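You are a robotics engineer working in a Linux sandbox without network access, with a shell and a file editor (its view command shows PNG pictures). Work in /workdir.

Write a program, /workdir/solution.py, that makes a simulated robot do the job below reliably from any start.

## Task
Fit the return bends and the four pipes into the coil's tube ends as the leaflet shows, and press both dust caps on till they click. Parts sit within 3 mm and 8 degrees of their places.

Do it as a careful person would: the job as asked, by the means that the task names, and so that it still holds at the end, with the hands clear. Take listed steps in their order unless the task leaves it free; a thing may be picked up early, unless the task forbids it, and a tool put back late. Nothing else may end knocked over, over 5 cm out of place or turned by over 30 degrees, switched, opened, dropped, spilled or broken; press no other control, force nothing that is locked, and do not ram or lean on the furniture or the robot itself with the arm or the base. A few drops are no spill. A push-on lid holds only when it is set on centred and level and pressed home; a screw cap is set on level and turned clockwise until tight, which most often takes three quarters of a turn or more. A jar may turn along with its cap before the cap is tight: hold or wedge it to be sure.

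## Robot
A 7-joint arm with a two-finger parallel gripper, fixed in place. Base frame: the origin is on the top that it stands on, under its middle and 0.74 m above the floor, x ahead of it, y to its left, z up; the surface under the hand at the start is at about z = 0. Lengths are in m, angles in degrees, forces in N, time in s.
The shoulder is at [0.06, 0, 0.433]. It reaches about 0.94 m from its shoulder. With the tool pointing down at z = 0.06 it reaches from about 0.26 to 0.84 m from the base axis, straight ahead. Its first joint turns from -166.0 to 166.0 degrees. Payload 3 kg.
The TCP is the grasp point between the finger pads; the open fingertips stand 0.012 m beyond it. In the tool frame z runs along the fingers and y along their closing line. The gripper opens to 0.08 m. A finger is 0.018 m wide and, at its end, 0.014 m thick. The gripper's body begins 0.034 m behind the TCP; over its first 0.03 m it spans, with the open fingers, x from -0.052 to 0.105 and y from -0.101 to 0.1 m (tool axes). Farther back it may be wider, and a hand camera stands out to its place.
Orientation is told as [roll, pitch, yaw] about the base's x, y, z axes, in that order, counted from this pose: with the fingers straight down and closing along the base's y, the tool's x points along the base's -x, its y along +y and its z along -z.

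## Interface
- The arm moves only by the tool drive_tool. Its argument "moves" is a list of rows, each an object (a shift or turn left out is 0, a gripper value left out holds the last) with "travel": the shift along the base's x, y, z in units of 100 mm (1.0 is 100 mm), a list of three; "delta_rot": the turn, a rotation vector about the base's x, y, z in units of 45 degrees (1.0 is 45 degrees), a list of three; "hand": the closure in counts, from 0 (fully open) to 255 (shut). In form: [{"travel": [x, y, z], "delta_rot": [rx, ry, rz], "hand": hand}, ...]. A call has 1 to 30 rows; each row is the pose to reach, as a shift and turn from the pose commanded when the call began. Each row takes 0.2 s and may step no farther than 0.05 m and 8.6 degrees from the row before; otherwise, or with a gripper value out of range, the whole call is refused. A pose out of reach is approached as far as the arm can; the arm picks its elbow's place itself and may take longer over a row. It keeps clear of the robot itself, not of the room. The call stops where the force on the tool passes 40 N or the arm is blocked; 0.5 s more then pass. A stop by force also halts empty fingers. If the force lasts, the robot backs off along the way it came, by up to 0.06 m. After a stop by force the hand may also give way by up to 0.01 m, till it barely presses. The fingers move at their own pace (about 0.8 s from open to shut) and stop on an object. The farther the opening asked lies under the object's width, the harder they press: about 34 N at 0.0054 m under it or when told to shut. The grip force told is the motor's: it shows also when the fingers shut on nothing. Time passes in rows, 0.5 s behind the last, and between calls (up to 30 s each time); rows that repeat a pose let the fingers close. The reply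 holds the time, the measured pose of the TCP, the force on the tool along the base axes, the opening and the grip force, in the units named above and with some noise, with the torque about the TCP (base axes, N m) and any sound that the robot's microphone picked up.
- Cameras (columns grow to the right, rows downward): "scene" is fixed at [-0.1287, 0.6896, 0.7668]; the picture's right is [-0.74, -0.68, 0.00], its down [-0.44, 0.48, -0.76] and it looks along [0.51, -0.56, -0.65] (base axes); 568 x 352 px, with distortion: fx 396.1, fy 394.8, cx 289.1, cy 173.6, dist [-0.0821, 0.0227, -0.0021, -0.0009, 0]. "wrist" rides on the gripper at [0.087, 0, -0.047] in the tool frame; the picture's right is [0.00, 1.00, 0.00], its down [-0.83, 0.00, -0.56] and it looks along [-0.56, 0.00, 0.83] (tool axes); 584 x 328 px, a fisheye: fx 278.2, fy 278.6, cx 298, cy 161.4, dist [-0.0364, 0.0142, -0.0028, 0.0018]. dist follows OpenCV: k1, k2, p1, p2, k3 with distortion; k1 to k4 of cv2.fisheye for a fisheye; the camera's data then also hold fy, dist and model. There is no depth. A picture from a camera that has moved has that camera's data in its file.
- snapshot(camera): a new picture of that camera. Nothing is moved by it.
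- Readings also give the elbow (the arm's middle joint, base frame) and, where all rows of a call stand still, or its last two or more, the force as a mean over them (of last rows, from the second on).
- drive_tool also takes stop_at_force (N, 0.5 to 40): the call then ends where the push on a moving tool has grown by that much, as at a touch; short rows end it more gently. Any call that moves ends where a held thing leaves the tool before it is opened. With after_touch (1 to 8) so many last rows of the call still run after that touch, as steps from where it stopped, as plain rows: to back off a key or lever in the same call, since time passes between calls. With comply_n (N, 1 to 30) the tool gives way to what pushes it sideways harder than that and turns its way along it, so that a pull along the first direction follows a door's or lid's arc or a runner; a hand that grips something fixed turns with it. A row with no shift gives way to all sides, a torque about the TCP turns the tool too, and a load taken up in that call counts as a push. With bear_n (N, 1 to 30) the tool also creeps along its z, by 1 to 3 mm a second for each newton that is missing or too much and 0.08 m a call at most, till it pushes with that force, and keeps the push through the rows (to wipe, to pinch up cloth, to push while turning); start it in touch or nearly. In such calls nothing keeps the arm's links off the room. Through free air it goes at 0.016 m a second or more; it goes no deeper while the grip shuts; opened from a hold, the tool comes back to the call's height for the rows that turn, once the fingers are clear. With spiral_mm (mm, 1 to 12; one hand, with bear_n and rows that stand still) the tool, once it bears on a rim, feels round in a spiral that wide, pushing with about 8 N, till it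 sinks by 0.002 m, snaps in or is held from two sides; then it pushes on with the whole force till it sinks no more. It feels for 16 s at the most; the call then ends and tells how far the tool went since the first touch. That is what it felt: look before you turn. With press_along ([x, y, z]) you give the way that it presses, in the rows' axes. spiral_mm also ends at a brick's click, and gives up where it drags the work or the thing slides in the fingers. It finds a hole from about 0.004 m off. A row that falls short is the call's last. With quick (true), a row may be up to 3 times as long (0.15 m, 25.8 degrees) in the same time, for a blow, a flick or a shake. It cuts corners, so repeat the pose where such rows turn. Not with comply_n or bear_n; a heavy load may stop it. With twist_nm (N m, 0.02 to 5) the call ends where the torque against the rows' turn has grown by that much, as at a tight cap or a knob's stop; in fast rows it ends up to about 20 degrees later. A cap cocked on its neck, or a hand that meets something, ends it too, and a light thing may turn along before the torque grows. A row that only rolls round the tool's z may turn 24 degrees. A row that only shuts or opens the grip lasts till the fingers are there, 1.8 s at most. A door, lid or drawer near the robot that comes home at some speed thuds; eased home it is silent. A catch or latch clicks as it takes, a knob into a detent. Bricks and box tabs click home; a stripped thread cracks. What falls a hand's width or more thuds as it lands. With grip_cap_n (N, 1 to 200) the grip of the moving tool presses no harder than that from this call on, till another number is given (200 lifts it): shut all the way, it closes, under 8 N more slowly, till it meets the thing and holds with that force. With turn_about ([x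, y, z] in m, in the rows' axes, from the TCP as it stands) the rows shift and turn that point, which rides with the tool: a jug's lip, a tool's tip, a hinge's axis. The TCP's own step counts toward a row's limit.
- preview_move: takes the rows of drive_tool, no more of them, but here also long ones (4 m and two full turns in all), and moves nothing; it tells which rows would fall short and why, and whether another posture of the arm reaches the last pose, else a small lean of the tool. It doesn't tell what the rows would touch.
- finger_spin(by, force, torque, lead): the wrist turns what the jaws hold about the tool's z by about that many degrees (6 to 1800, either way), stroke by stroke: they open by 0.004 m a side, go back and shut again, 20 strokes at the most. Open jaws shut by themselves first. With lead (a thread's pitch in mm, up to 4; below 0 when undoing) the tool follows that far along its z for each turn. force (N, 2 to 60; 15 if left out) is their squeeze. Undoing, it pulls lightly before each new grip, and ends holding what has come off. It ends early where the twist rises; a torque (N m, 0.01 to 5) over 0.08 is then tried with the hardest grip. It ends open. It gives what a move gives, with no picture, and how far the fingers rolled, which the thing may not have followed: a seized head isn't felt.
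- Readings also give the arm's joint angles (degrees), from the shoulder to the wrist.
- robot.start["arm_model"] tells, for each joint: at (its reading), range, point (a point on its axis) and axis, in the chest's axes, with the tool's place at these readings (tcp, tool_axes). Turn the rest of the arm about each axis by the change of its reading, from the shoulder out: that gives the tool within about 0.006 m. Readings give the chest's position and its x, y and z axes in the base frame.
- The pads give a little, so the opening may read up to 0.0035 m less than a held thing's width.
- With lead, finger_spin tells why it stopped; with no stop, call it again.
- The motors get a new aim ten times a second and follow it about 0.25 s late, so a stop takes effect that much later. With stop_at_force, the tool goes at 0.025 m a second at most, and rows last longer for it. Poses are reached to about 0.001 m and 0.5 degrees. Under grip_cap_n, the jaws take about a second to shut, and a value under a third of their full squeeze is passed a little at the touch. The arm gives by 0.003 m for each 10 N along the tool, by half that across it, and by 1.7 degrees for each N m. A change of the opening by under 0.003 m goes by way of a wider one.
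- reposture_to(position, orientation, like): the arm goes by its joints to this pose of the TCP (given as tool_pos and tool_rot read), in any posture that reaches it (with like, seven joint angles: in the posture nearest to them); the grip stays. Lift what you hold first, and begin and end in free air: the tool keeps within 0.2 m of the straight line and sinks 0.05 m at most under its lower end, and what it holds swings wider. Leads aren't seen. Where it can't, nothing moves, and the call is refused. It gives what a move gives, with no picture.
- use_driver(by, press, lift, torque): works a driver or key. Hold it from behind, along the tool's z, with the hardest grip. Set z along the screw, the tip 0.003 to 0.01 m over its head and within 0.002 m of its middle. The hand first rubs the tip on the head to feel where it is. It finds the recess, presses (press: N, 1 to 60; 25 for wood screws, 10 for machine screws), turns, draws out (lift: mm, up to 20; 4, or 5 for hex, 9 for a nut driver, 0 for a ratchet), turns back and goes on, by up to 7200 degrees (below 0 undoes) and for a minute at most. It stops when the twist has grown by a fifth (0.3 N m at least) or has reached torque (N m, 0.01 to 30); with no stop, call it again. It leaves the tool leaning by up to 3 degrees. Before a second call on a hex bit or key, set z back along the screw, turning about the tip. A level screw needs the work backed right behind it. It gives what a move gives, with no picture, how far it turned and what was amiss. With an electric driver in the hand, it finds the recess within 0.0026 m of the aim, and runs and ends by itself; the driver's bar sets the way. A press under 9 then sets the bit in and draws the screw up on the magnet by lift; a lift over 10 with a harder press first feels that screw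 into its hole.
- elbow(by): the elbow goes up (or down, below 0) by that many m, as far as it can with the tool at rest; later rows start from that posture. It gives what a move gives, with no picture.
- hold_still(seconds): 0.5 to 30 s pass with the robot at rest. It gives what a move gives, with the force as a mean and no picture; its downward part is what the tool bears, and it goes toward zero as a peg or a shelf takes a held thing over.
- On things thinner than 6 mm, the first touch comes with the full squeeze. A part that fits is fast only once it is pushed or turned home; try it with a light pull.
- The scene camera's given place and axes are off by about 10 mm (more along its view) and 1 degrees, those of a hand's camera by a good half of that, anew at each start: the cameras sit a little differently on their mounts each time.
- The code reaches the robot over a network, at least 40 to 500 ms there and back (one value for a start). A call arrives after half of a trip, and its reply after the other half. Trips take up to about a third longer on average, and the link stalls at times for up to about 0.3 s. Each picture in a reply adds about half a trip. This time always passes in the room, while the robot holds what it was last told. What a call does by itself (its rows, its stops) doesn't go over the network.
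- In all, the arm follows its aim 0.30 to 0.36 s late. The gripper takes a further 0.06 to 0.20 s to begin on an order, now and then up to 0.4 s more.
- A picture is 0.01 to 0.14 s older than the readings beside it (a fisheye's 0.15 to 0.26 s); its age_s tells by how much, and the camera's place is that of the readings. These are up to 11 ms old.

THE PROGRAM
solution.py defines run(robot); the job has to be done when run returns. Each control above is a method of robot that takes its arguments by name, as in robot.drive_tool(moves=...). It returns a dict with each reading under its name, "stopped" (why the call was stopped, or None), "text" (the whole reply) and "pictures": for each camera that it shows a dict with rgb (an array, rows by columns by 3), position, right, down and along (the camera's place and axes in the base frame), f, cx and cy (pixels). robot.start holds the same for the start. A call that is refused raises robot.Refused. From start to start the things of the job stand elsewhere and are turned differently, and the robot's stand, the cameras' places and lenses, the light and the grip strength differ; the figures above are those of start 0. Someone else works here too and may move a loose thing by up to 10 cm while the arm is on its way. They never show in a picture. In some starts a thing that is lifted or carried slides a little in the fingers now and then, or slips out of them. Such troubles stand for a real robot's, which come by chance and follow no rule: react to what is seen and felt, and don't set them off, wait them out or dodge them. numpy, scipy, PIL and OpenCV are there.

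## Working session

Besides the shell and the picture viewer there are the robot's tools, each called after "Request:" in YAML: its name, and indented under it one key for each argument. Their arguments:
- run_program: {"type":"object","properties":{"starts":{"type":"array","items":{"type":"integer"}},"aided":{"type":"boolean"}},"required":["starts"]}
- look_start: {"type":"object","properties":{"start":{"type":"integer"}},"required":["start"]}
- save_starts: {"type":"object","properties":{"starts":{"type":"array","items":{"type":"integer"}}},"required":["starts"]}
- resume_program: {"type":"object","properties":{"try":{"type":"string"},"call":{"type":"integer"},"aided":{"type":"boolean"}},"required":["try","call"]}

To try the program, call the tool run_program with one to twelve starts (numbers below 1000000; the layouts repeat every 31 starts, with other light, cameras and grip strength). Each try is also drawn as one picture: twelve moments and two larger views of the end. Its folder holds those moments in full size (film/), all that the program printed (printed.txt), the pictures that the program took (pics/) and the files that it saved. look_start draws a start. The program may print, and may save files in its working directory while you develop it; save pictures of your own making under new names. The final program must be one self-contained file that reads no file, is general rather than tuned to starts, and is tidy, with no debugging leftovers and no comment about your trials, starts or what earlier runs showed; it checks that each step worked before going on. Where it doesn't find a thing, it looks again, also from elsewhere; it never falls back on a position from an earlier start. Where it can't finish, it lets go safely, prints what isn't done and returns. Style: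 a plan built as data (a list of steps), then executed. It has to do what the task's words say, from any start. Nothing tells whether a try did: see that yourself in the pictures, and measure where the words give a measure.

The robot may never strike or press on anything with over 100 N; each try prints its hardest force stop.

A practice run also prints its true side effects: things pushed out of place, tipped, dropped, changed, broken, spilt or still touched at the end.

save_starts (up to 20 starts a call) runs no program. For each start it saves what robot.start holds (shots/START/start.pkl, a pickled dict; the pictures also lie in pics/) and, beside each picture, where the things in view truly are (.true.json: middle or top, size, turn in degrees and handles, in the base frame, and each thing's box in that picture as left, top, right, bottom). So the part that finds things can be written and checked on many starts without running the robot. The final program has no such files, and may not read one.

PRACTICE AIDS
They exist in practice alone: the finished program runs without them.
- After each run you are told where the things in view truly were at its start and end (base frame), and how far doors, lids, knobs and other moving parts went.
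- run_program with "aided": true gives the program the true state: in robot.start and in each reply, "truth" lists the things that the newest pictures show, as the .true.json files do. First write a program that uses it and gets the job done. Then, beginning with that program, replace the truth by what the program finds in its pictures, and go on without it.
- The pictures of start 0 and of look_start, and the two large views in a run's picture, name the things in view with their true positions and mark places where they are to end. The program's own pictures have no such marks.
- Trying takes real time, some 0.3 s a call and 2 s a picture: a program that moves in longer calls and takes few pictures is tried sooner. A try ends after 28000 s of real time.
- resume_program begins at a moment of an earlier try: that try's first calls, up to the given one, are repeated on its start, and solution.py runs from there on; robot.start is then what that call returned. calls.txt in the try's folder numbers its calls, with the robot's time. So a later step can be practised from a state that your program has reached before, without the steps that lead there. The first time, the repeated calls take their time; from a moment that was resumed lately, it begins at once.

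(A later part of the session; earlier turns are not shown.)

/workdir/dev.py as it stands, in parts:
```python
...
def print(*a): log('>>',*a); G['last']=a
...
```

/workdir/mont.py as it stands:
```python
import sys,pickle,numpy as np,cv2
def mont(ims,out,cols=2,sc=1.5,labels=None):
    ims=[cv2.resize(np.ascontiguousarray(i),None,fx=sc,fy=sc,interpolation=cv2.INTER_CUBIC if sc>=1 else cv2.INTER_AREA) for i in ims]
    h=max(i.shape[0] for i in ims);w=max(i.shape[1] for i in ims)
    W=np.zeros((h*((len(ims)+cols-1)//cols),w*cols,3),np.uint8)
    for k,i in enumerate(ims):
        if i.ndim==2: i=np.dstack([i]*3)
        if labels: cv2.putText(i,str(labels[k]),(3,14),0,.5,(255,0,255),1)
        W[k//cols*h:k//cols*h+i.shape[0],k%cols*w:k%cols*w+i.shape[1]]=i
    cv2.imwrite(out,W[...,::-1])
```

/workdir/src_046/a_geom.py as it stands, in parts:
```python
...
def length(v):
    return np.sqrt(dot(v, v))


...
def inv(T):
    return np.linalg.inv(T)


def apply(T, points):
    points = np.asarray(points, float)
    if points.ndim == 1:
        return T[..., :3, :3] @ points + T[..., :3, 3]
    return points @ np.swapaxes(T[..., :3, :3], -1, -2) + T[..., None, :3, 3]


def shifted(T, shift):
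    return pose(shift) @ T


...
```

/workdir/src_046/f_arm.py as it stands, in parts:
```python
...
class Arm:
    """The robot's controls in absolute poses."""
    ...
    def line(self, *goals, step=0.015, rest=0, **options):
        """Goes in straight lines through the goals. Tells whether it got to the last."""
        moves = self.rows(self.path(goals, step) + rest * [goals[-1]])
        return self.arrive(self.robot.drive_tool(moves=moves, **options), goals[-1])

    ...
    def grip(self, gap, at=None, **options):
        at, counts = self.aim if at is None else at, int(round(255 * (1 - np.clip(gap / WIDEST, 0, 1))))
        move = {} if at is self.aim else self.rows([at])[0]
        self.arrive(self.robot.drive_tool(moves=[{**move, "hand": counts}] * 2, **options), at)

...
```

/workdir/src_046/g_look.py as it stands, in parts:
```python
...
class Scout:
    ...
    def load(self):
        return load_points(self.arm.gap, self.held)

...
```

```bash
cd /workdir; cat src/i_job.py
```

```text
# ---------------------------------------------------------------- doing the job

SQUEEZE = 0.007  # how far under a part's width the fingers are told to shut
LEAD_IN = 0.018  # the last stretch of a part's way down
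IN_TUBE = np.array([0.0002, 0.0002, 0.002, 2, 2, 0.5])
ON_PIPE = np.array([0.001, 0.001, 0.0005, 1, 1, 0.5])


class Handler(Scout):
    """Takes parts and puts them down."""

    def __init__(self, robot):
        super().__init__(robot)
        self.grasp = None
        self.failures = []  # tool poses that have not worked

    def planner(self, kind, others):
        return Planner(self.bench, kind, others, self.arm.q, self.failures, self.rng)

    def hover_over(self, stop):
        """Goes to where the way to a stop begins. Tells whether the arm can follow that way."""
        if self.travel(stop.hover) and self.arm.reaches(shifted(stop.tool, stop.lead), stop.tool):
            return True
        self.failures.append(stop.tool)
        return False

    def close_in(self, part, stop):
        """Goes over a part and has a last look at it. Gives the move by which the stop has to be corrected."""
        if not self.hover_over(stop):
            raise Setback(f"the arm would fall short of the {part.kind.name}")
        self.arm.grip(stop.gap)
        seen, match = refine(part, [self.look(settled=True)], self.others(part), RESTING)
        if match < 0.45 or length(apply(seen, part.kind.middle) - part.middle) > 0.004:
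            self.parts.remove(part)
            raise Setback(f"the {part.kind.name} is not where it was", part.middle)
        if part.kind is not BEND and part.pose[2, 2] ** 2 > 0.5:
            seen = pose(seen[:3, 3], part.pose[:3, :3])
        correction, part.pose = seen @ inv(part.pose), seen
        return correction

    def take(self, part, transfer):
        """Grasps a part and lifts it into free air."""
        arm, pick, grasp = self.arm, transfer.stops[0], transfer.grasp
        tool = self.close_in(part, pick) @ pick.tool
        way_out = shifted(tool, pick.lead), arm.tool
        arrived = arm.ease_to(tool, pick.lead)
        entry = arm.aim
        gap, slack = (grasp.width - SQUEEZE, 0.0035) if grasp.inserts else (0, 0.01)
        if arrived:
            arm.grip(gap, grip_cap_n=grasp.force)
        if not arrived or arm.gap < grasp.width / 2 or abs(arm.gap - grasp.width + 0.001) > slack:
            self.failures.append(pick.tool)
            arm.grip(pick.gap, entry)
            arm.withdraw(*way_out[not arrived:])
            raise Setback(f"the fingers did not get hold of the {part.kind.name}", part.middle)
        self.parts.remove(part)
        offset = apply(inv(arm.tool), tool[:3, 3]) * (1, 0, 1)
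        self.held, self.grasp = Part(part.kind, shifted(inv(grasp.tool), offset)), grasp
        arm.withdraw(*way_out)
        self.check_hold()

    def shove(self, part, transfer):
        """Pushes a part along with the shut fingertips and sees where that has left it."""
        arm, touch = self.arm, transfer.stops[0]
        correction = self.close_in(part, replace(touch, gap=0.06))
        tool, hover = shifted(touch.tool, (correction @ touch.tool - touch.tool)[:3, 3] * (1, 1, 0)), arm.tool
        arm.grip(0)
        arm.ease_to(tool, touch.lead)
        if apart(arm.tool, tool)[0] < 0.004:
            arm.line(transfer.goal @ inv(touch.tool) @ arm.aim, step=0.0014, stop_at_force=8)
        arm.withdraw(hover)
        self.failures.append(touch.tool)
        self.parts.remove(part)
        self.search(transfer.goal[:3, 3], 0.07)

    def hold(self):
        """The part in the fingers, as a pick that has been made."""
        return [Transfer(replace(self.grasp, tool=inv(self.held.pose)), surcharge=0)]

    def carry(self, goal):
        """Brings the held part over a goal. Gives the stop at which it is to be let go."""
        for _ in range(4):
            for stop in self.planner(self.held.kind, self.parts).transfer(self.hold(), goal).stops:
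                if self.hover_over(stop):
                    return stop
        raise Setback(f"the {self.held.kind.name} cannot be put there as it is held")

    def push_in(self, stop):
        """Pushes the held bend or pipe into its tubes. Tells whether it went in."""
        arm = self.arm
        arm.lower(LEAD_IN, 10)
        if 0.003 < arm.above(stop.tool) < LEAD_IN:
            # A bend held by its width may swivel when its feet are dragged, so a fresh grasp is tried first.
            missed_before = any(apart(stop.tool, other)[0] < 0.02 for other in self.failures)
            if self.grasp.width < PITCH or missed_before:
                arm.feel_in(10)
        return arm.above(stop.tool) < 0.007

    def press_on(self, stop):
        """Sets the held cap on its pipe, lets it settle level there and presses it down. Tells whether it clicked."""
        arm, set_on = self.arm, shifted(self.arm.aim, (0.002 - LEAD_IN) * Z)
        arm.sounds.clear()
        arm.line(set_on, step=0.002, rest=1, stop_at_force=8)
        if arm.above(stop.tool) > 0.008:
            arm.feel_in(10)
        for force in (10, 15, 20):
            if arm.clicked or arm.above(stop.tool) > 0.008:
                break
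            arm.grip(max(stop.gap, arm.gap + 0.004))
            arm.line(set_on, stop_at_force=8)
            arm.grip(self.grasp.width - SQUEEZE)
            arm.lower(0.002, force)
        return arm.clicked

    def put(self, goal):
        """Lowers the held part till it bears at a goal, lets go and withdraws."""
        arm, stop = self.arm, self.carry(goal)
        hover = arm.tool
        down = arm.ease_to(shifted(stop.tool, LEAD_IN * Z), (LEAD - LEAD_IN) * Z)
        if goal[2, 3] > 0.05:
            down = down and (self.press_on if self.held.kind is CAP else self.push_in)(stop)
        else:
            arm.lower(LEAD_IN if down else 0, 4)
            down = True
        if down and arm.holding:
            arm.line(arm.tool)
            arm.grip(max(stop.gap, arm.gap + 0.004))
            self.parts.append(Part(self.held.kind, stop.spot))
            self.held = None
        arm.withdraw(shifted(arm.aim, max(stop.tool[2, 3] + LEAD - arm.aim[2, 3], 0) * Z), hover)
        if not self.held:
            return self.parts[-1]
        self.check_hold()
        self.failures.append(stop.tool)
        raise Setback(f"the {self.held.kind.name} does not go down all the way", stop.spot[:3, 3], 0.06)

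    def put_aside(self, rest):
        """Puts the held part on a resting place and sees how it has come to rest."""
        part = self.put(rest)
        self.parts.remove(part)
        self.search(part.middle, 0.05)

    def let_go(self):
        """Lets go of anything held once it is borne from below, and takes the hand clear."""
        arm = self.arm
        if self.held:
            planner = self.planner(self.held.kind, self.parts)
            q = planner.room.viewpoints([planner.free_spot(arm.tool[:3, 3])], 0.2, self.load(), self.rng)
            if len(q):
                self.travel(q[np.argmin(tool_pose(q)[:, 2, 2])])
            arm.line(shifted(arm.tool, -arm.tool[2, 3] * Z), step=0.005, stop_at_force=3)
            arm.grip(arm.gap + 0.008)
            self.held = None
        arm.line(shifted(arm.tool, max(0.25 - arm.tool[2, 3], 0) * Z), stop_at_force=15)


class Fitter(Handler):
    """Gets the parts into their places."""

    def __init__(self, robot):
        super().__init__(robot)
        self.plights = {}

    def occupant(self, place):
        return next((part for part in self.parts if part.place is place), None)

    def next_goal(self, kind):
        return next(self.goal(place) for place in PLACES if place.kind is kind and not self.occupant(place))

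    def plight(self, part):
        """How hard the part would be to pick up if it were left till the last of its kind."""
        if part not in self.plights:
            last = max(k for k, place in enumerate(PLACES) if place.kind is part.kind)
            others = [Part(place.kind, self.goal(place)) for place in PLACES[:last]]
            others += [other for other in self.parts if KINDS.index(other.kind) > KINDS.index(part.kind)]
            planner = self.planner(part.kind, others)
            self.plights[part] = min(planner.cheapest(planner.picks(part.pose)).cost, 15)
        return self.plights[part]

    def way_aside(self, part):
        """How to get a part to a resting place or into the open, or first the loose part that is in the way of that."""
        def detour(part, absent=()):
            planner = self.planner(part.kind, [other for other in self.others(part) if other not in absent])
            picks = planner.any_picks(part.pose)
            transfer = planner.detour(picks, part.middle, self.next_goal(part.kind))
            doubtful = not transfer.stops or planner.cheapest(picks).cost > (DOUBTFUL if part.pose[2, 2] < 0.9 else 30)
            shove = planner.shove(part.pose) if doubtful and not part.in_stand else Transfer()
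            return shove if shove.stops and (shove.stops[0].cost < 12 or not transfer.stops) else transfer

        transfer = detour(part)
        near = [other for other in self.loose() if other is not part and length(other.middle - part.middle) < 0.15
                and not (other.in_stand and transfer.cost < 35)]
        if near and (not transfer.grasp or transfer.stops[0].cost > 3):
            ideal = detour(part, near)
            if ideal.cost + 3 < transfer.cost:
                hand = apply(ideal.stops[0].tool, np.r_[BODY, finger_points(ideal.stops[0].gap)])
                obstacle = min(near, key=lambda other: length(hand[:, None] - other.spine).min())
                clearing = detour(obstacle)
                if clearing.stops:
                    return obstacle, clearing
        return part, transfer

    def choose(self, place):
        """The loose part to handle next for a place, how, and whether that fits it."""
        for part in sorted(self.loose(), key=self.plight):
            if self.plight(part) > HEMMED_IN and not part.in_stand:
                self.plights[part] = HEMMED_IN
                self.search(part.middle, 0.04)
                first, transfer = self.way_aside(part) if part in self.parts else (part, Transfer())
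                if transfer.stops and transfer.stops[0].cost < 12:
                    del self.plights[part]
                    return first, transfer, False
        options = []
        for part in self.loose():
            if part.kind is place.kind:
                planner = self.planner(part.kind, self.others(part))
                options.append((part, planner.transfer(planner.picks(part.pose), self.goal(place)), True))
        for part, _, _ in sorted(options, key=lambda option: -option[0].pose[2, 2]):
            if min(transfer.cost - 25 * (not final) for _, transfer, final in options) > 12 and not part.in_stand:
                first, transfer = self.way_aside(part)
                options.append((first, replace(transfer, surcharge=transfer.surcharge + 1), False))
        options = [option for option in options if option[1].stops]
        if not options:
            self.survey()
            raise Setback(f"no {place.kind.name} is to be had")
        return min(options, key=lambda option: option[1].cost - 1.2 * min(self.plight(option[0]), HEMMED_IN))

    def seated(self, part, views):
        """Measures a fitted part. Tells whether it sits in its place. A capped pipe is measured by its cap."""
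        caps = [cap for cap in self.others(part) if cap.place in self.capped]
        if any(length((cap.middle - part.middle)[:2]) < PITCH / 2 for cap in caps):
            return True
        give = ON_PIPE if part.kind is CAP else IN_TUBE
        seen, match = refine(part, best_views(views, part.spine), self.others(part), give, part.pose)
        seen = shifted(seen, max(self.goal(part.place)[2, 3] - seen[2, 3], 0) * Z)
        if match > 0.4 and self.sits_in(Part(part.kind, seen), part.place):
            part.pose = seen
        return part.pose is seen

    def confirm(self, part, views):
        """Makes sure that a fitted part sits in its place, looking closer in case of doubt."""
        if not self.seated(part, views) and not self.seated(part, self.tour(part.spine, 0.17, 3)):
            self.parts.remove(part)
            raise Setback(f"the {part.place.name} does not sit right", part.middle, 0.06)

    def fill(self, place):
        part, transfer, final = self.choose(place)
        if not transfer.grasp:
            self.shove(part, transfer)
            raise Setback(f"one {part.kind.name} had to be pushed into the open")
        self.take(part, transfer)
        if not final:
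            self.put_aside(transfer.goal)
            raise Setback(f"one {part.kind.name} had to be moved first")
        part = self.put(transfer.goal)
        part.place = place
        if place.kind is CAP:
            self.capped.append(place)
        self.confirm(part, [self.look()])

    def fit(self, last):
        """Fills a place, and first any earlier one that has been found wanting."""
        for place in PLACES[:PLACES.index(last) + 1]:
            if not self.occupant(place):
                self.fill(place)

    def inspect(self, places):
        """Looks at the filled places from several sides."""
        self.fit(places[-1])
        views = []
        for side in (-1, 1):
            parts = [self.occupant(place) for place in places if side * place.pose[1, 3] > 0]
            views += self.tour(np.concatenate([part.spine for part in parts]), 0.2, 3)
        for place in places:
            self.confirm(self.occupant(place), views)

    def free_hand(self):
        if self.held:
            kind = self.held.kind
            rest = self.planner(kind, self.parts).detour(self.hold(), self.arm.tool[:3, 3], self.next_goal(kind)).goal
            if rest is None:
                self.let_go()
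                raise Setback(f"the {kind.name} could not be taken to a resting place", self.arm.tool[:3, 3])
            self.put_aside(rest)

    def recover(self, setback):
        """Frees the hand and has a look round after a setback."""
        self.free_hand()
        if setback.around is not None:
            self.arm.grip(0.06)
            self.search(setback.around, setback.radius)
            for part in list(self.parts):
                if part.place and length((part.middle - setback.around)[:2]) < 0.04:
                    self.confirm(part, self.views[-3:])

    def persist(self, action, *arguments):
        """Tries a step again after each setback, for a while."""
        setback = None
        for _ in range(20):
            try:
                if setback:
                    self.recover(setback)
                return action(self, *arguments)
            except Setback as latest:
                print(latest)
                setback = latest
        raise setback


PLAN = ([("find the coil", Fitter.find_coil), ("measure the coil", Fitter.measure_coil),
         ("find the parts", Fitter.survey)]
        + [(f"fit the {place.name}", Fitter.fit, place) for place in TUBE_PLACES]
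        + [("check the bends and the pipes", Fitter.inspect, TUBE_PLACES)]
        + [(f"press on the {place.name}", Fitter.fit, place) for place in CAP_PLACES]
        + [("check the piped coil", Fitter.inspect, PLACES)])


def run(robot):
    fitter, left = Fitter(robot), list(PLAN)
    try:
        while left:
            fitter.persist(*left[0][1:])
            left.pop(0)
    except (Setback, robot.Refused) as reason:
        print(f"Not done ({reason}):", "; ".join(step[0] for step in left))
    else:
        print("All the parts are in their places, and both caps have clicked.")
    with suppress(Setback, robot.Refused):
        fitter.let_go()
```

```bash
cd /workdir; cat src/g_look.py; cat build.sh; cat dev.py; cat slips.py
```

```text
# ---------------------------------------------------------------- finding the things

WORK_AREA = np.array([(-0.42, -0.66), (0.3, 0.66)])  # in the bench frame


class Scout:
    """Moves the arm about and keeps track of where the things are."""

    def __init__(self, robot):
        self.arm, self.camera, self.rng = Arm(robot), Camera(), np.random.default_rng(0)
        self.parts, self.views = [], []
        self.held = None  # the part in the fingers, posed in the tool frame
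        self.capped = []  # the places where a cap has clicked

    @property
    def bench(self):
        return self.camera.bench

    def others(self, part):
        return [other for other in self.parts if other is not part]

    def loose(self):
        return [part for part in self.parts if not part.place]

    def goal(self, place):
        """Where a place is in the base frame; a cap's place goes with the top of its pipe."""
        goal = self.bench.frame @ place.pose
        for pipe in self.parts if place.kind is CAP else []:
            top = apply(pipe.pose, (CAP_SEAT_Z - SEAT_Z + 0.01) * Z)
            if pipe.kind is OUTLET and pipe.place and length(top - goal[:3, 3]) < 0.03:
                return shifted(goal, (top - goal[:3, 3]) * (1, 1, 0))
        return goal

    def sits_in(self, part, place):
        """Whether a part is in a place. A cap may be farther off, as it rides on the top of its pipe."""
        off = inv(self.bench.frame @ place.pose) @ part.pose
        near = length(off[:3, 3]) < (0.005 if part.kind is CAP else 0.0025)
        in_line = part.kind is not BEND or abs(off[1, 0]) < 0.1
        return part.kind is place.kind and near and angle(off[:3, 2], Z) < 6.5 and in_line

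    def missing(self):
        return [kind for kind in KINDS if sum(part.kind is kind for part in self.parts) < kind.count]

    def load(self):
        return load_points(self.arm.gap, self.held)

    def check_hold(self):
        if self.held and not self.arm.holding:
            kind, self.held = self.held.kind, None
            raise Setback(f"the {kind.name} slipped out of the fingers", self.arm.tool[:3, 3], 0.18)

    def look(self, settled=False):
        if not settled:
            self.arm.wait()
        self.views = self.views[-29:] + [View(self.camera, self.arm.picture(), self.arm.tool, self.arm.gap)]
        return self.views[-1]

    def back_off(self, room, hemmed_in):
        """Takes the hand a little higher in a straight line, or all the way out from between things."""
        tool = self.arm.tool
        upward = 0.02 * Z + 0.01 * unit((tool[:3, 3] - SHOULDER) * (1, 1, 0)) * (not hemmed_in)
        ways = room.ways_out(tool, self.load(), False) if hemmed_in else []
        _, shifts = min(ways, key=lambda way: way[0], default=(0, [upward]))
        self.arm.line(shifted(tool, shifts[-1]), stop_at_force=10)

    def travel(self, goal):
        """Goes through free air to a posture. Tells whether there was a way."""
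        room = Room(self.bench, self.parts)
        for tried in range(4):
            hemmed_in = room.hand_gap(shifted(self.arm.tool, [-0.01 * Z]), self.load())[0] < 0.008
            route = (tried or not hemmed_in) and room.route(self.arm.q, goal, self.load(), self.rng, direct=not tried)
            there = route and all(self.arm.swing(q) for a, b in zip([self.arm.q] + route, route) for q in hops(a, b))
            self.check_hold()
            if there:
                return True
            self.back_off(room, hemmed_in)
        return False

    def look_from(self, q):
        if not self.travel(q):
            raise Setback("the arm found no way")
        return self.look()

    def find_coil(self):
        """Looks round from above the cards until the pattern of tube ends shows."""
        self.arm.line(shifted(self.arm.tool, max(0.34 - self.arm.tool[2, 3], 0) * Z), step=0.03)
        side, best = np.sign(self.arm.q[0]) or 1, (0.4, None, None)
        for count, bearing in enumerate(side * np.array([45, 0, -45, -90, -20, 20, 90])):
            for radius in (0.42,) if count < 3 else (0.36, 0.5):
                tool = pose(SHOULDER * (1, 1, 0), turn(Z, bearing)) @ pose((radius, 0, 0.34), turn(Y, 25) @ DOWN)
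                q = postures(tool, np.zeros(1))[0]
                if self.arm.swing(q[np.nanargmin(np.abs(q[:, 2]) + np.abs(q[:, 4]))]):
                    view = self.look()
                    best = max(best, (*spot_coil(view), view), key=lambda found: found[0])
            if count >= 2 and best[0] > 0.6:
                break
        if best[1] is None:
            raise Setback("the coil is not in view")
        self.camera.bench = Bench(best[1])

    def measure_coil(self):
        """Looks at the coil with the hand turned in many ways; that gives both its pose and the camera's mount."""
        for _ in range(2):
            for count, (y, distance) in enumerate([(-0.12, 0.28), (0.12, 0.28), (-0.14, 0.19), (0.14, 0.19),
                                                   (-0.05, 0.18), (0.05, 0.18)]):
                if count in (0, 2):
                    align(self.camera, self.views)
                    calibrate(self.camera, self.views, (8, 5, 3))
                room = Room(self.bench, self.pipes_in_stands())
                q = room.viewpoints(apply(self.bench.frame, [(0, y, RIM_Z)]), distance, self.load(), self.rng)
                if len(q):
                    novelty = np.min([apart(tool_pose(q), view.tool)[1] for view in self.views], 0)
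                    self.look_from(q[np.argmax(np.minimum(novelty, 80) - 0.05 * length(q - self.arm.q))])
            align(self.camera, self.views)
            if calibrate(self.camera, self.views, (8, 5, 3, 2, 2)) > 0.4:
                return
        raise Setback("the coil's tube ends do not match the pictures")

    def pipes_in_stands(self):
        return [Part(kind, self.bench.frame @ pose(hole)) for kind, hole in STAND_HOLES]

    def tour(self, spots, distance, most, views=()):
        """Takes up to that many pictures, so that each of the spots has been seen from several sides."""
        def insight(tool):
            rays = apply(tool, self.camera.mount[:3, 3]) - spots
            weight = self.views[-1].sees(spots, tool) * np.clip(2.6 - length(rays) / distance * 1.4, 0, 1)
            weight = weight * np.clip((70 - angle(rays, Z)) / 20, 0, 1)
            return weight[:, None, None] * (np.eye(3) - unit(rays)[:, :, None] * unit(rays)[:, None])

        def doubt(known):
            return np.mean(np.linalg.det(known + 0.3 * np.eye(3)) ** -0.5, -1)

        q = Room(self.bench, self.parts).viewpoints(spots, distance, self.load(), self.rng)
        offers = np.array([insight(tool) for tool in tool_pose(q)])
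        known, chosen = sum((insight(view.tool) for view in views), np.zeros((len(spots), 3, 3))), []
        while len(chosen) < min(most, len(q)):
            chosen.append(np.argmin(doubt(known + offers)))
            known, offers[chosen[-1]] = known + offers[chosen[-1]], 0
        views = list(views)
        while chosen:
            chosen.sort(key=lambda k: -length(q[k] - self.arm.q))
            views.append(self.look_from(q[chosen.pop()]))
        return views

    def open_space(self, spacing, heights, around=None, radius=None):
        """A lattice of points at these heights over the bench and the fixtures, or its part around a point."""
        room = Room(self.bench, [])
        points = apply(self.bench.frame, grid(*[np.arange(*span, spacing) for span in WORK_AREA.T], [0]))
        if around is not None:
            points = points[length((points - around)[:, :2]) < radius]
        points = points[self.bench.local(points)[:, 0] < self.bench.card_foot[self.bench.cells(points)[1]] + 0.02]
        floor = room.height(points)
        return (points[:, None] + (floor[:, None] + heights)[..., None] * Z).reshape(-1, 3)

    def take_stock(self, views, around=None, radius=None):
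        """Brings the list of loose parts up to date with the views."""
        for part in self.loose():
            good = best_views(views, part.spine)
            if len(good) >= 2 and (around is None or length((part.middle - around)[:2]) < radius):
                seen, match = measured(part, good, self.others(part))
                if match < 0.45 or length(seen.middle - part.middle) > 0.004:
                    self.parts.remove(part)
                elif match > 0.6 and not part.in_stand:
                    part.pose = seen.pose
        voxels = self.open_space(0.004, np.arange(0.004, 0.07, 0.004), around, radius)
        for _ in range(2):
            count = len(self.parts)
            for cloud in clouds(views, self.parts, voxels)[:20] if self.missing() else []:
                part = identify(cloud, views, self.missing(), self.parts)
                if part and all(length(part.middle - other.middle) > 0.008 for other in self.parts):
                    self.parts.append(part)
                    part.place = next((place for place in TUBE_PLACES + self.capped if self.sits_in(part, place)), None)
            if len(self.parts) == count:
                break

    def survey(self):
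        """Looks over the whole bench, and again from elsewhere while parts are missing."""
        views = [] if self.parts else self.views
        self.parts = self.parts or self.pipes_in_stands()
        for most in (8, 5, 5):
            views = self.tour(self.open_space(0.03, [0.01]), 0.33, most, views)
            map_bench(self.bench, views)
            self.take_stock(views)
            if not self.missing():
                return

    def search(self, around, radius):
        """Looks closely at the surroundings of a point, and farther afield for a part that has gone."""
        views = []
        for most, reach in ((3, radius), (3, radius + 0.08)):
            spots = self.open_space(reach / 6, [0.012], around, reach)
            if len(spots):
                views = self.tour(spots, 0.17 + reach / 2, most, views)
            if views:
                self.take_stock(views, around, reach + 0.04)
            if not self.missing():
                return
        self.survey()
# usage: build.sh [extra files]; no args = final program
cat src/*.py "$@" > solution.py; cat src/*.py > sol.py; python3 -c "import ast;ast.parse(open('solution.py').read()); import sol"

# ---- dev wrapper
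import time as _time, pickle as _pickle, traceback as _tb
np.set_printoptions(precision=4,suppress=True,linewidth=200)
G={'pics':[],'t0':_time.time(),'calls':0}
_log=open('log.txt','w',buffering=1)
_print=print
def log(*a): _print('%4d c%d p%d'%(_time.time()-G['t0'],G['calls'],len(G['pics'])),*a,file=_log)
class _Spy:
    def __init__(s,r): s.r=r; s.start=r.start; s.Refused=r.Refused
    def __getattr__(s,n):
        def f(**k):
            try: r=getattr(s.r,n)(**k)
            except s.r.Refused as e:
                log('!REFUSED',n,str(e)[:100],np.round(k.get('like',0)),G['job'].arm.q); raise
            G['calls']+=1
            if 'joint angles' in r: G.setdefault('Q',[]).append((G['calls'],n,len(k.get('moves',[])),k.get('like'),r['joint angles'],r['time_s']))
            if (r.get('stopped') and not ('asked' in r['stopped'] and 'row 1' in r['stopped'] and 'row 1:' not in r['stopped'])) or 'out of reach' in r['text'] or 'would fall short' in r or r.get('heard'):
                log('  .',n,(r.get('stopped') or '').replace('the force on the tool changed by as much as was asked','TOUCH')[:G.get('w',200)],[v for a,v in r.items() if 'reach' in a or 'short' in a],r.get('heard',''),r.get('contact_force'),r.get('joint angles') if 'asked' not in (r.get('stopped') or '') else '')
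            if n=='reposture_to' and np.abs(np.subtract(k['like'],r['joint angles']))[[1,3,4,5,6]].max()>8: log('!posture',np.round(k['like']),r['joint angles'])
            if n=='snapshot':
                p=dict(r['pictures'][k['camera']]); a=G['job'].arm
                p['rgb']=cv2.imencode('.webp',np.asarray(p['rgb']),[cv2.IMWRITE_WEBP_QUALITY,101])[1]
                G['pics'].append((p,a.tool,a.gap,r.get('truth')))
            return r
        return f
def _wrap(cls,name,post=None,pre=None):
    f=getattr(cls,name)
    def g(s,*a,**k):
        if pre: pre(s,*a)
        r=f(s,*a,**k)
        if post: post(s,r,*a)
        return r
    setattr(cls,name,g)
def _tr(kind,T):
    P=kind.pieces.reshape(-1,3); c=apply(T,(P.min(0)+P.max(0))/2)
    t=min([t for t in G['pics'][-1][3] or [] if t['name']==kind.name],key=lambda t:length(c-t['centre']),default=None)
    return '' if t is None else 'ERR %s yaw %.0f tilt %.0f/%d'%(((c-t['centre'])*1000).round(1),(heading(T[:3,0])-t['yaw']+90)%180-90,angle(T[:3,2],Z),t['tilt'])
def _d(A,B): D=inv(A)@B; return '%s %s'%((D[:3,3]*1000).round(1),rotvec(pose(),D).round(1))
_refine=refine
def refine(*a,**k):
    r=_refine(*a,**k); G['m']=r[1]; G.setdefault('ms',[]).append(r[1]); return r
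def print(*a): log('>>',*a); G['last']=a
_wrap(Scout,'__init__',lambda s,r,*a:G.update(job=s))
_wrap(Room,'route',lambda s,r,a,b,*x:(r is None) and log('!route',a.round().tolist(),b.round().tolist()))
_wrap(Scout,'take_stock',lambda s,r,v,*a:G.setdefault('stock',[]).append((len(G['pics']),len(v),a,[(p.kind.name,p.pose,p.place and p.place.name) for p in s.parts])) or s.missing() and log('stock missing',[k.name for k in s.missing()]))
_wrap(Fitter,'choose',lambda s,r,pl:log('==',pl.name,'' if r[0].kind is pl.kind else r[0].kind.name,s.bench.local(r[0].middle).round(3),'t%.0f'%angle(r[0].pose[:3,2],Z),'cost %.1f'%r[1].surcharge,*['%.1f'%x.cost for x in r[1].stops],*(['DETOUR DRAG',s.bench.local(r[1].goal[:3,3]).round(3)] if not r[1].grasp else ['w%.0f'%(r[1].grasp.width*1e3),(r[1].grasp.tool[:3,3]*1e3).round(),'tilt%.0f'%angle(r[1].grasp.tool[:3,2],-Z),'' if r[2] else 'DETOUR %s t%.0f'%(s.bench.local(r[1].goal[:3,3]).round(2),angle(r[1].stops[1].spot[:3,2],Z))])))
_wrap(Fitter,'seated',lambda s,r,p,v:(not r) and log('  seat',r,p.place.name,len(v),'m%.2f'%G['m'],_tr(p.kind,p.pose)))
for _n in ('push_in','press_on'): _wrap(Fitter,_n,lambda s,r,t:(not r or s.held.kind is CAP or abs(s.arm.above(t.tool))>.002) and log('  press',r,'%.1f'%(1e3*s.arm.above(t.tool))))
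_run=run
def run(robot):
    try: _run(_Spy(robot))
    except Exception: e=_tb.format_exc().splitlines(); log('!CRASH',*[l.split('line')[1] for l in e if 'File' in l and 'line' in l],e[-1]); _print('CRASH',e[-1])
    finally:
        j=G['job']; b=j.bench
        _pickle.dump(dict(pics=G['pics'],mount=j.camera.mount,bench=b and (b.frame,b.card_foot,b.bare),parts=[(p.kind.name,p.pose) for p in j.parts],extra=G.get('extra'),stock=G.get('stock'),Q=G.get('Q')),open('dump.pkl','wb'))
        log('end cpu',round(_time.process_time())); _print(str(G.get('last'))[:100])
from dl import *
import re
C=[]
for R in ('028','035','040','045'):
  for f in sorted(glob.glob(f'runs/{R}_*')):
    L=open(f+'/log.txt').read().splitlines(); d=load(f); b=d['cam'].bench; Q=d['Q']
    bare=b.local(b.bare)
    for i,l in enumerate(L):
        if 'left the tool' in l:
            c,p=map(int,re.search(r'c(\d+) p(\d+)',l).groups()); k=[x[0] for x in Q].index(c); T=tool_pose(np.array(Q[k][4]))[0]; T0=tool_pose(np.array(Q[k-1][4]))[0]
            before=[s for s in d['stock'] if s[0]<=p][-1][3]; new=[]
            for s in [s for s in d['stock'] if s[0]>p][:4]:
                new=[(n,t) for n,t,pl in s[3] if not pl and all(length(t[:3,3]-u[:3,3])>.004 for _,u,_ in before)]
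                if new: break
            print(f[5:],l.split('. ')[1][:6],'from',b.local(T0[:3,3]).round(2),'at',b.local(T[:3,3]).round(2),[(n[:6],b.local(t[:3,3])[:2].round(2).tolist(),'%.2f'%length((t-T)[:2,3])) for n,t in new])
    for i,l in enumerate(L):
        if ' == ' in l and 'DRAG' not in l:
            c=int(re.search(r'c(\d+)',l).group(1)); S=[x for x in Q if x[0]>c]; s=''.join(x[1][0] for x in S); m=re.match(r'r+d{6,}(r+)d',s)
            if m:
                q=np.array([x[4] for x in S[m.start(1)-1:m.end(1)]]); P=b.local(tool_pose(np.concatenate([np.linspace(u,v,10) for u,v in zip(q,q[1:])]))[:,:3,3])
                C.append((P[:,2].max(),P[:,0].min(),abs(P[:,1]).max(),length(np.diff(P,axis=0)).sum(),length(P[0]-P[-1]),len(q)-1,P[0,2],P[-1,2]))
print(bare.min(0),bare.max(0))
C=np.array(C); print(len(C)); print(np.percentile(C,[2,10,25,50,75,90,98,100],axis=0).round(2))
```

```bash
cd /workdir; python3 slips.py; ls runs/046_start156 runs/046_start160; sed -n 378,392p runs/046_start156/calls.txt | cut -c1-330; echo; sed -n 700,720p runs/046_start160/calls.txt | cut -c1-330; nproc
```

```text
028_start65 repost from [0.12 0.04 0.09] at [ 0.02 -0.07  0.16] [('return', [0.14, -0.12], '0.13')]
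028_start87 repost from [ 0.05 -0.38  0.1 ] at [ 0.13 -0.05  0.18] [('thin i', [0.11, -0.28], '0.24')]
035_start105 repost from [ 0.17 -0.23  0.09] at [ 0.13 -0.16  0.16] [('return', [0.16, -0.21], '0.06')]
035_start105 repost from [ 0.09 -0.19  0.09] at [ 0.12 -0.02  0.16] [('return', [0.08, -0.07], '0.06')]
035_start105 drive_ from [ 0.09 -0.09  0.02] at [ 0.09 -0.09  0.03] [('return', [0.09, -0.06], '0.02')]
035_start106 repost from [0.08 0.08 0.09] at [ 0.09 -0.01  0.14] [('return', [0.14, 0.02], '0.06')]
035_start106 repost from [-0.19 -0.21  0.09] at [ 0.02 -0.19  0.32] [('return', [-0.21, -0.1], '0.25')]
035_start115 repost from [ 0.06 -0.    0.1 ] at [0.06 0.13 0.33] [('return', [0.13, 0.14], '0.07')]
035_start115 drive_ from [-0.2   0.08  0.03] at [-0.2   0.07  0.09] [('return', [-0.22, -0.09], '0.17')]
035_start115 drive_ from [0.05 0.38 0.05] at [0.05 0.38 0.1 ] [('thin i', [0.05, 0.37], '0.01')]
040_start107 drive_ from [-0.05 -0.12  0.05] at [-0.05 -0.12  0.06] [('return', [-0.11, -0.16], '0.07')]
040_start138 drive_ from [-0.05 -0.12  0.05] at [-0.05 -0.12  0.06] [('return', [-0.06, -0.14], '0.02')]
040_start138 drive_ from [ 0.1  -0.18  0.01] at [ 0.1  -0.18  0.01] [('return', [0.1, -0.13], '0.04')]
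040_start154 repost from [0.03 0.28 0.41] at [0.02 0.14 0.19] [('return', [0.18, -0.23], '0.40')]
045_start17 drive_ from [0.15 0.34 0.02] at [0.14 0.34 0.08] [('dust c', [0.1, 0.35], '0.05')]
045_start17 drive_ from [0.09 0.34 0.02] at [0.1  0.34 0.06] [('dust c', [0.1, 0.34], '0.00')]
045_start17 repost from [0.13 0.07 0.19] at [ 0.03 -0.1   0.2 ] [('thin i', [0.2, 0.17], '0.33')]
045_start17 repost from [0.03 0.31 0.33] at [-0.18  0.18  0.07] [('thin i', [-0.2, 0.18], '0.02')]
045_start22 drive_ from [ 0.06 -0.44  0.04] at [ 0.06 -0.44  0.08] [('return', [0.07, -0.44], '0.01')]
045_start44 repost from [0.08 0.08 0.09] at [ 0.06 -0.02  0.2 ] [('return', [0.16, 0.23], '0.27')]
045_start45 repost from [0.11 0.15 0.3 ] at [-0.21  0.26  0.09] [('return', [0.12, -0.49], '0.82')]
[-0.382 -0.8    0.   ] [0.446 0.796 0.   ]
720
[[ 0.13 -0.22  0.06  0.14  0.1   1.    0.07  0.07]
 [ 0.16 -0.2   0.12  0.2   0.15  1.    0.07  0.14]
 [ 0.17 -0.13  0.17  0.26  0.21  2.    0.08  0.16]
 [ 0.2  -0.01  0.32  0.41  0.3   2.    0.1   0.16]
 [ 0.24  0.01  0.38  0.66  0.44  2.    0.11  0.17]
 [ 0.34  0.01  0.47  0.85  0.57  3.    0.11  0.19]
 [ 0.49  0.02  0.52  1.17  0.63  4.    0.15  0.2 ]
 [ 0.65  0.13  0.6   1.64  0.72  8.    0.18  0.32]]
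runs/046_start156:
calls.txt
film
film.png
pics
printed.txt
solution.py

runs/046_start160:
calls.txt
film
film.png
pics
printed.txt
solution.py
378 717.9 s preview_move
379 720.5 s drive_tool
380 722.2 s drive_tool
381 724.4 s drive_tool
382 727.5 s drive_tool
383 735.7 s reposture_to
384 737.2 s reposture_to
385 738.9 s reposture_to
386 743.6 s reposture_to
387 745.4 s reposture_to
388 746.7 s drive_tool
389 748.4 s reposture_to
390 750.7 s reposture_to
391 751.8 s hold_still
392 752.0 s snapshot

700 1299.6 s hold_still
701 1299.8 s snapshot
702 1312.0 s reposture_to
703 1312.2 s preview_move
704 1313.8 s drive_tool
705 1313.9 s snapshot
706 1316.2 s drive_tool
707 1317.4 s drive_tool
708 1318.6 s drive_tool
709 1321.6 s drive_tool
710 1322.8 s drive_tool
711 1324.0 s drive_tool
712 1326.3 s drive_tool
713 1329.4 s drive_tool
714 1331.3 s reposture_to
715 1333.3 s reposture_to
716 1335.1 s drive_tool
717 1338.2 s reposture_to
718 1339.4 s hold_still
719 1339.5 s snapshot
720 1341.3 s reposture_to
2
```

```bash
cd /workdir; sed -n 62,86p runs/046_start165/calls.txt | cut -c1-420; cat runs/046_start165/printed.txt | head; for s in 155 156 157 158 159 160 161 162 163 164 166; do echo "== $s"; sort runs/046_start$s/printed.txt | uniq -c | cut -c1-150; done
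```

```text
62 112.3 s reposture_to
63 113.9 s reposture_to
64 114.9 s hold_still
65 115.0 s snapshot
66 122.5 s reposture_to
67 125.7 s reposture_to
68 125.7 s preview_move
69 127.2 s drive_tool
70 127.3 s snapshot
71 131.0 s drive_tool
72 132.1 s drive_tool
73 133.2 s drive_tool
74 136.1 s drive_tool
75 137.2 s drive_tool
76 138.3 s drive_tool
77 139.8 s drive_tool
78 141.3 s drive_tool
79 145.9 s drive_tool
80 147.2 s drive_tool
81 150.0 s reposture_to
82 151.1 s hold_still
83 151.2 s snapshot
84 154.2 s reposture_to
85 155.2 s hold_still
86 155.3 s snapshot
the fingers did not get hold of the dust cap
one return bend had to be moved first
one return bend had to be moved first
no dust cap is to be had
no dust cap is to be had
no dust cap is to be had
no dust cap is to be had
no dust cap is to be had
no dust cap is to be had
no dust cap is to be had
== 155
      1 All the parts are in their places, and both caps have clicked.
== 156
      1 Not done (no return bend is to be had): fit the front-row bend 4; fit the right outlet pipe; fit the left outlet pipe; fit the right inlet pip
     17 no return bend is to be had
      2 one return bend had to be moved first
      3 the arm found no way
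      1 the return bend does not go down all the way
      4 the return bend slipped out of the fingers
== 157
      1 All the parts are in their places, and both caps have clicked.
== 158
      1 All the parts are in their places, and both caps have clicked.
      1 the return bend does not go down all the way
      1 the return bend slipped out of the fingers
== 159
      1 All the parts are in their places, and both caps have clicked.
      2 one return bend had to be moved first
      1 the dust cap is not where it was
      1 the return bend does not go down all the way
== 160
      1 Not done (no thin inlet pipe is to be had): fit the left inlet pipe; check the bends and the pipes; press on the right dust cap; press on the 
     20 no thin inlet pipe is to be had
      2 one return bend had to be moved first
      1 the arm would fall short of the return bend
      1 the bend across the rows 2 does not sit right
      2 the return bend does not go down all the way
      2 the thin inlet pipe slipped out of the fingers
== 161
      1 All the parts are in their places, and both caps have clicked.
      1 one return bend had to be moved first
== 162
      1 All the parts are in their places, and both caps have clicked.
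      2 one return bend had to be moved first
== 163
      1 All the parts are in their places, and both caps have clicked.
      2 one return bend had to be moved first
== 164
      1 All the parts are in their places, and both caps have clicked.
      3 one return bend had to be moved first
      1 the fingers did not get hold of the return bend
      1 the return bend cannot be put there as it is held
      1 the return bend does not go down all the way
== 166
      1 All the parts are in their places, and both caps have clicked.
      3 one return bend had to be moved first
      1 one return bend had to be pushed into the open
      1 the bend across the rows 1 does not sit right
      2 the fingers did not get hold of the return bend
      1 the return bend does not go down all the way
```

```bash
cd /workdir; cat > dev_x.py <<'EOF'

def run(robot):
    np.set_printoptions(precision=4,suppress=True,linewidth=200)
    arm=Arm(robot)
    def show(tag):
        r=robot.snapshot(camera='wrist')
        t=[(np.round(t['centre'],4).tolist(),t.get('tilt')) for t in r['truth'] if t['name']=='dust cap' and length(np.array(t['centre'])-arm.tool[:3,3])<.15]
        print(tag,'gap',arm.gap,arm.squeeze,'tool',arm.tool[:3,3],t,[apply(inv(arm.tool),x[0]) for x in t])
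    print(arm.tool[:3,:3].T, arm.q)
    show('start')
    arm.grip(0,grip_cap_n=6)
    show('light')
    arm.grip(arm.gap-0.003,grip_cap_n=15)
    show('15')
    arm.grip(0,grip_cap_n=200)
    show('full')
EOF
sh build.sh dev_x.py
```

```text
(no output)
```

Request:
resume_program:
  try: "046_start165"
  call: 76
  aided: true

```text
start 165: the program ran to its end; ended at 145 s after 7 calls; force stops 0; side effects: none; picture: runs/047_start165/film.png
truly, at the start (base frame, m): thin inlet pipe middle [0.35, 0.43, 0.044], turned -90.0 degrees; outlet pipe middle [0.4, 0.43, 0.039], turned -90.0 degrees; thin inlet pipe middle [0.35, -0.33, 0.044], turned -90.0 degrees; outlet pipe middle [0.4, -0.33, 0.039], turned -90.0 degrees; return bend middle [0.415, 0.052, 0.022], turned 108.0 degrees; return bend middle [0.192, -0.269, 0.022], turned 86.0 degrees; return bend middle [0.181, 0.29, 0.022], turned -51.0 degrees; return bend middle [0.403, -0.003, 0.022], turned -147.0 degrees; return bend middle [0.384, 0.499, 0.022], turned 24.0 degrees; return bend middle [0.252, -0.345, 0.022], turned 7.0 degrees; return bend middle [0.206, 0.364, 0.022], turned 14.0 degrees; return bend middle [0.4, -0.087, 0.022], turned -139.0 degrees; return bend middle [0.089, 0.379, 0.022], turned 29.0 degrees; return bend middle [0.357, -0.19, 0.006], turned 36.0 degrees; leaflet middle [0.604, -0.172, 0.133], turned -88.0 degrees
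truly, at the end (base frame, m): thin inlet pipe middle [0.35, 0.43, 0.044], turned -90.0 degrees; outlet pipe middle [0.4, 0.43, 0.039], turned -90.0 degrees; thin inlet pipe middle [0.35, -0.33, 0.044], turned -90.0 degrees; outlet pipe middle [0.4, -0.33, 0.039], turned -90.0 degrees; return bend middle [0.415, 0.052, 0.022], turned 108.0 degrees; return bend middle [0.181, 0.29, 0.022], turned -51.0 degrees; return bend middle [0.384, 0.499, 0.022], turned 24.0 degrees; return bend middle [0.252, -0.345, 0.022], turned 7.0 degrees; return bend middle [0.206, 0.364, 0.022], turned 14.0 degrees; return bend middle [0.089, 0.379, 0.022], turned 29.0 degrees; circuit chart middle [0.571, 0.299, 0.133], turned -98.0 degrees
[[-0.7738 -0.0054  0.6334]
 [-0.028   0.9993 -0.0257]
 [-0.6328 -0.0376 -0.7734]] [  8.1  41.9  16.3 162.6   8.9  14.2  13.7]
start gap 0.0469 0.1 tool [0.1622 0.116  0.0221] [] []
light gap 0.0 8.3 tool [0.1624 0.1161 0.0219] [] []
15 gap 0.0 7.7 tool [0.1624 0.1161 0.0219] [] []
full gap 0.0 8.3 tool [0.1624 0.1161 0.0219] [] []
```

```bash
cd /workdir; ls runs/047_start165/pics runs/046_start165/pics | head -40; python3 - <<'EOF'
import glob,cv2
from mont import mont
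import numpy as np
fs=[f for f in sorted(glob.glob('runs/046_start165/pics/*wrist.png')) if int(f.split('/')[-1][:3]) in (61,65,70,57)]+sorted(glob.glob('runs/047_start165/pics/*wrist.png'))[-4:-2]
print(fs)
ims=[cv2.imread(f) for f in fs]
while len(ims)%2: ims.append(ims[0]*0)
cv2.imwrite('pics/m1.png',np.vstack([np.hstack(ims[i:i+2]) for i in range(0,len(ims),2)]))
EOF
python3 - <<'EOF'
import json,glob
for f in glob.glob('/workdir/shots/10/pics/*.true.json'):
    for t in json.load(open(f)) if isinstance(json.load(open(f)),list) else json.load(open(f)).get('things',[]):
        if 'cap' in t['name']: print(t)
EOF
```

```text
runs/046_start165/pics:
000_scene.json
000_scene.png
000_wrist.json
000_wrist.png
004_wrist.json
004_wrist.png
008_wrist.json
008_wrist.png
012_wrist.json
012_wrist.png
015_wrist.json
015_wrist.png
020_wrist.json
020_wrist.png
024_wrist.json
024_wrist.png
028_wrist.json
028_wrist.png
032_wrist.json
032_wrist.png
037_wrist.json
037_wrist.png
041_wrist.json
041_wrist.png
046_wrist.json
046_wrist.png
049_wrist.json
049_wrist.png
053_wrist.json
053_wrist.png
059_wrist.json
059_wrist.png
063_wrist.json
063_wrist.png
067_wrist.json
067_wrist.png
072_wrist.json
072_wrist.png
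076_wrist.json
['runs/047_start165/pics/097_wrist.png', 'runs/047_start165/pics/099_wrist.png']
{'name': 'dust cap', 'centre': [0.161, 0.117, 0.008], 'size': [0.022, 0.021, 0.016], 'yaw': -52.0, 'tilt': 0, 'foot_top_z': [0.0, 0.016], 'box': [117, 12, 139, 33]}
{'name': 'dust cap', 'centre': [0.106, -0.204, 0.008], 'size': [0.022, 0.021, 0.016], 'yaw': 37.0, 'tilt': 0, 'foot_top_z': [0.0, 0.016]}
{'name': 'dust cap', 'centre': [0.161, 0.117, 0.008], 'size': [0.022, 0.021, 0.016], 'yaw': -52.0, 'tilt': 0, 'foot_top_z': [0.0, 0.016], 'box': [384, 158, 390, 165]}
{'name': 'dust cap', 'centre': [0.106, -0.204, 0.008], 'size': [0.022, 0.021, 0.016], 'yaw': 37.0, 'tilt': 0, 'foot_top_z': [0.0, 0.016], 'box': [312, 202, 320, 211]}
```

View /workdir/pics/m1.png

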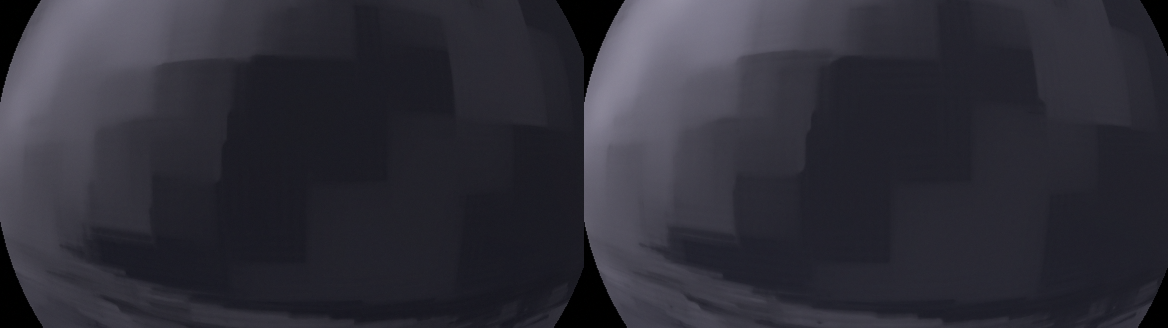

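```bash
cd /workdir; python3 - <<'EOF'
import glob,cv2
import numpy as np
fs=[f for f in sorted(glob.glob('runs/046_start165/pics/*wrist.png')) if 66<int(f.split('/')[-1].split('_')[0])<100]
print(fs)
ims=[cv2.putText(cv2.imread(f),f[-13:-10],(5,20),0,.7,(0,255,255),2) for f in fs][:8]
while len(ims)%2: ims.append(ims[0]*0)
cv2.imwrite('pics/m1.png',np.vstack([np.hstack(ims[i:i+2]) for i in range(0,len(ims),2)]))
EOF
grep -c snapshot <(head -70 runs/046_start165/calls.txt); ls runs/046_start165/pics/*wrist.png | sort -t/ -k4 -n | sed -n 18,22p
```

```text
['runs/046_start165/pics/067_wrist.png', 'runs/046_start165/pics/072_wrist.png', 'runs/046_start165/pics/076_wrist.png', 'runs/046_start165/pics/081_wrist.png', 'runs/046_start165/pics/087_wrist.png']
20
runs/046_start165/pics/072_wrist.png
runs/046_start165/pics/076_wrist.png
runs/046_start165/pics/081_wrist.png
runs/046_start165/pics/087_wrist.png
runs/046_start165/pics/103_wrist.png
```

View /workdir/pics/m1.png

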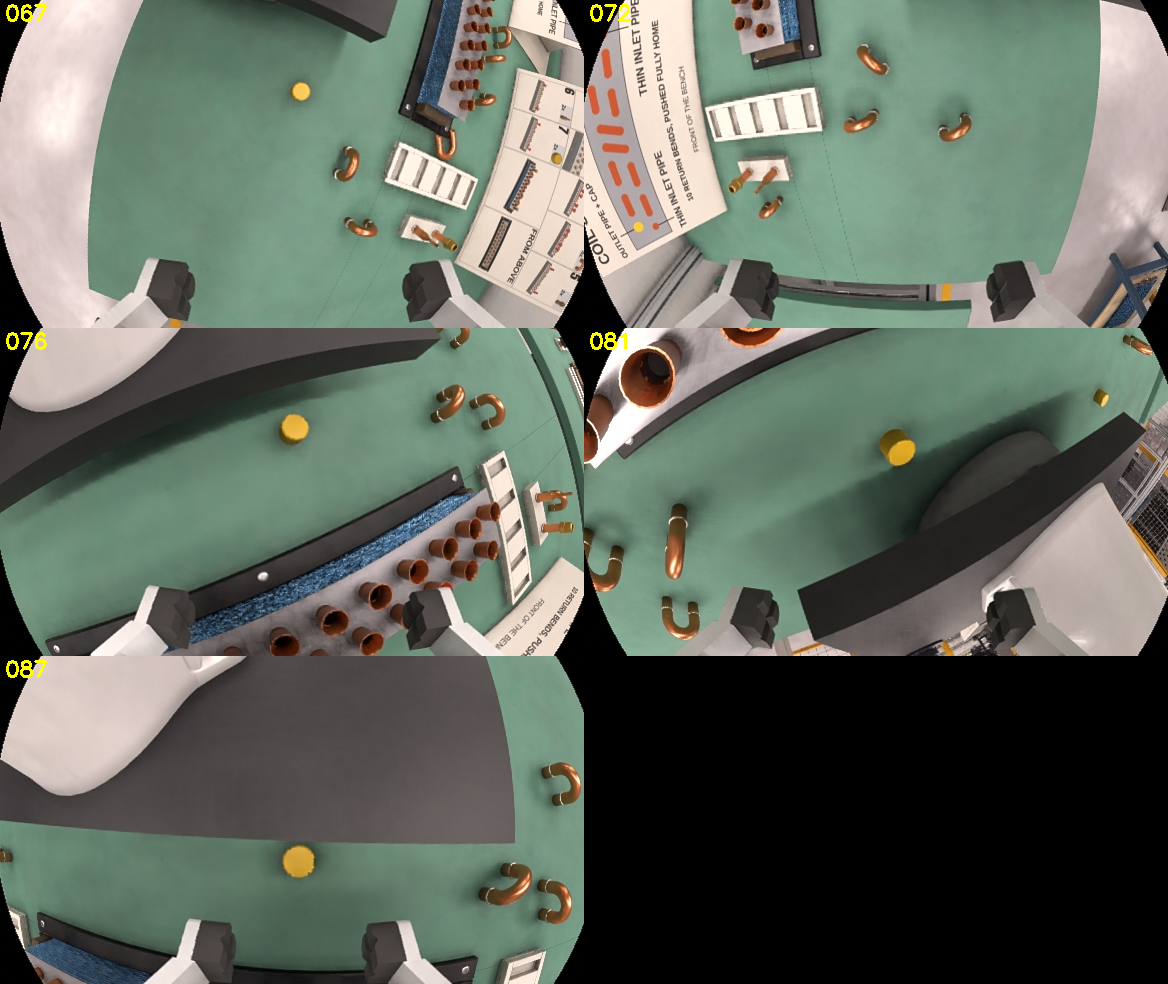

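```bash
cd /workdir; cat > dev_x.py <<'EOF'

def run(robot):
    np.set_printoptions(precision=4,suppress=True,linewidth=200)
    arm=Arm(robot)
    def show(tag):
        r=robot.snapshot(camera='wrist')
        t=[(np.round(t['centre'],4).tolist(),t.get('tilt')) for t in r['truth'] if t['name']=='dust cap' and length(np.array(t['centre'])-arm.tool[:3,3])<.25]
        print(tag,'gap',arm.gap,arm.squeeze,'tool',arm.tool[:3,3],t)
    show('start')
    arm.line(shifted(arm.tool,(0.004,0,0.13-arm.tool[2,3])),stop_at_force=10)
    show('up')
    arm.line(shifted(arm.tool,(0.09,0,0.02)),stop_at_force=10)
    show('out')
EOF
sh build.sh dev_x.py
```

```text
(no output)
```

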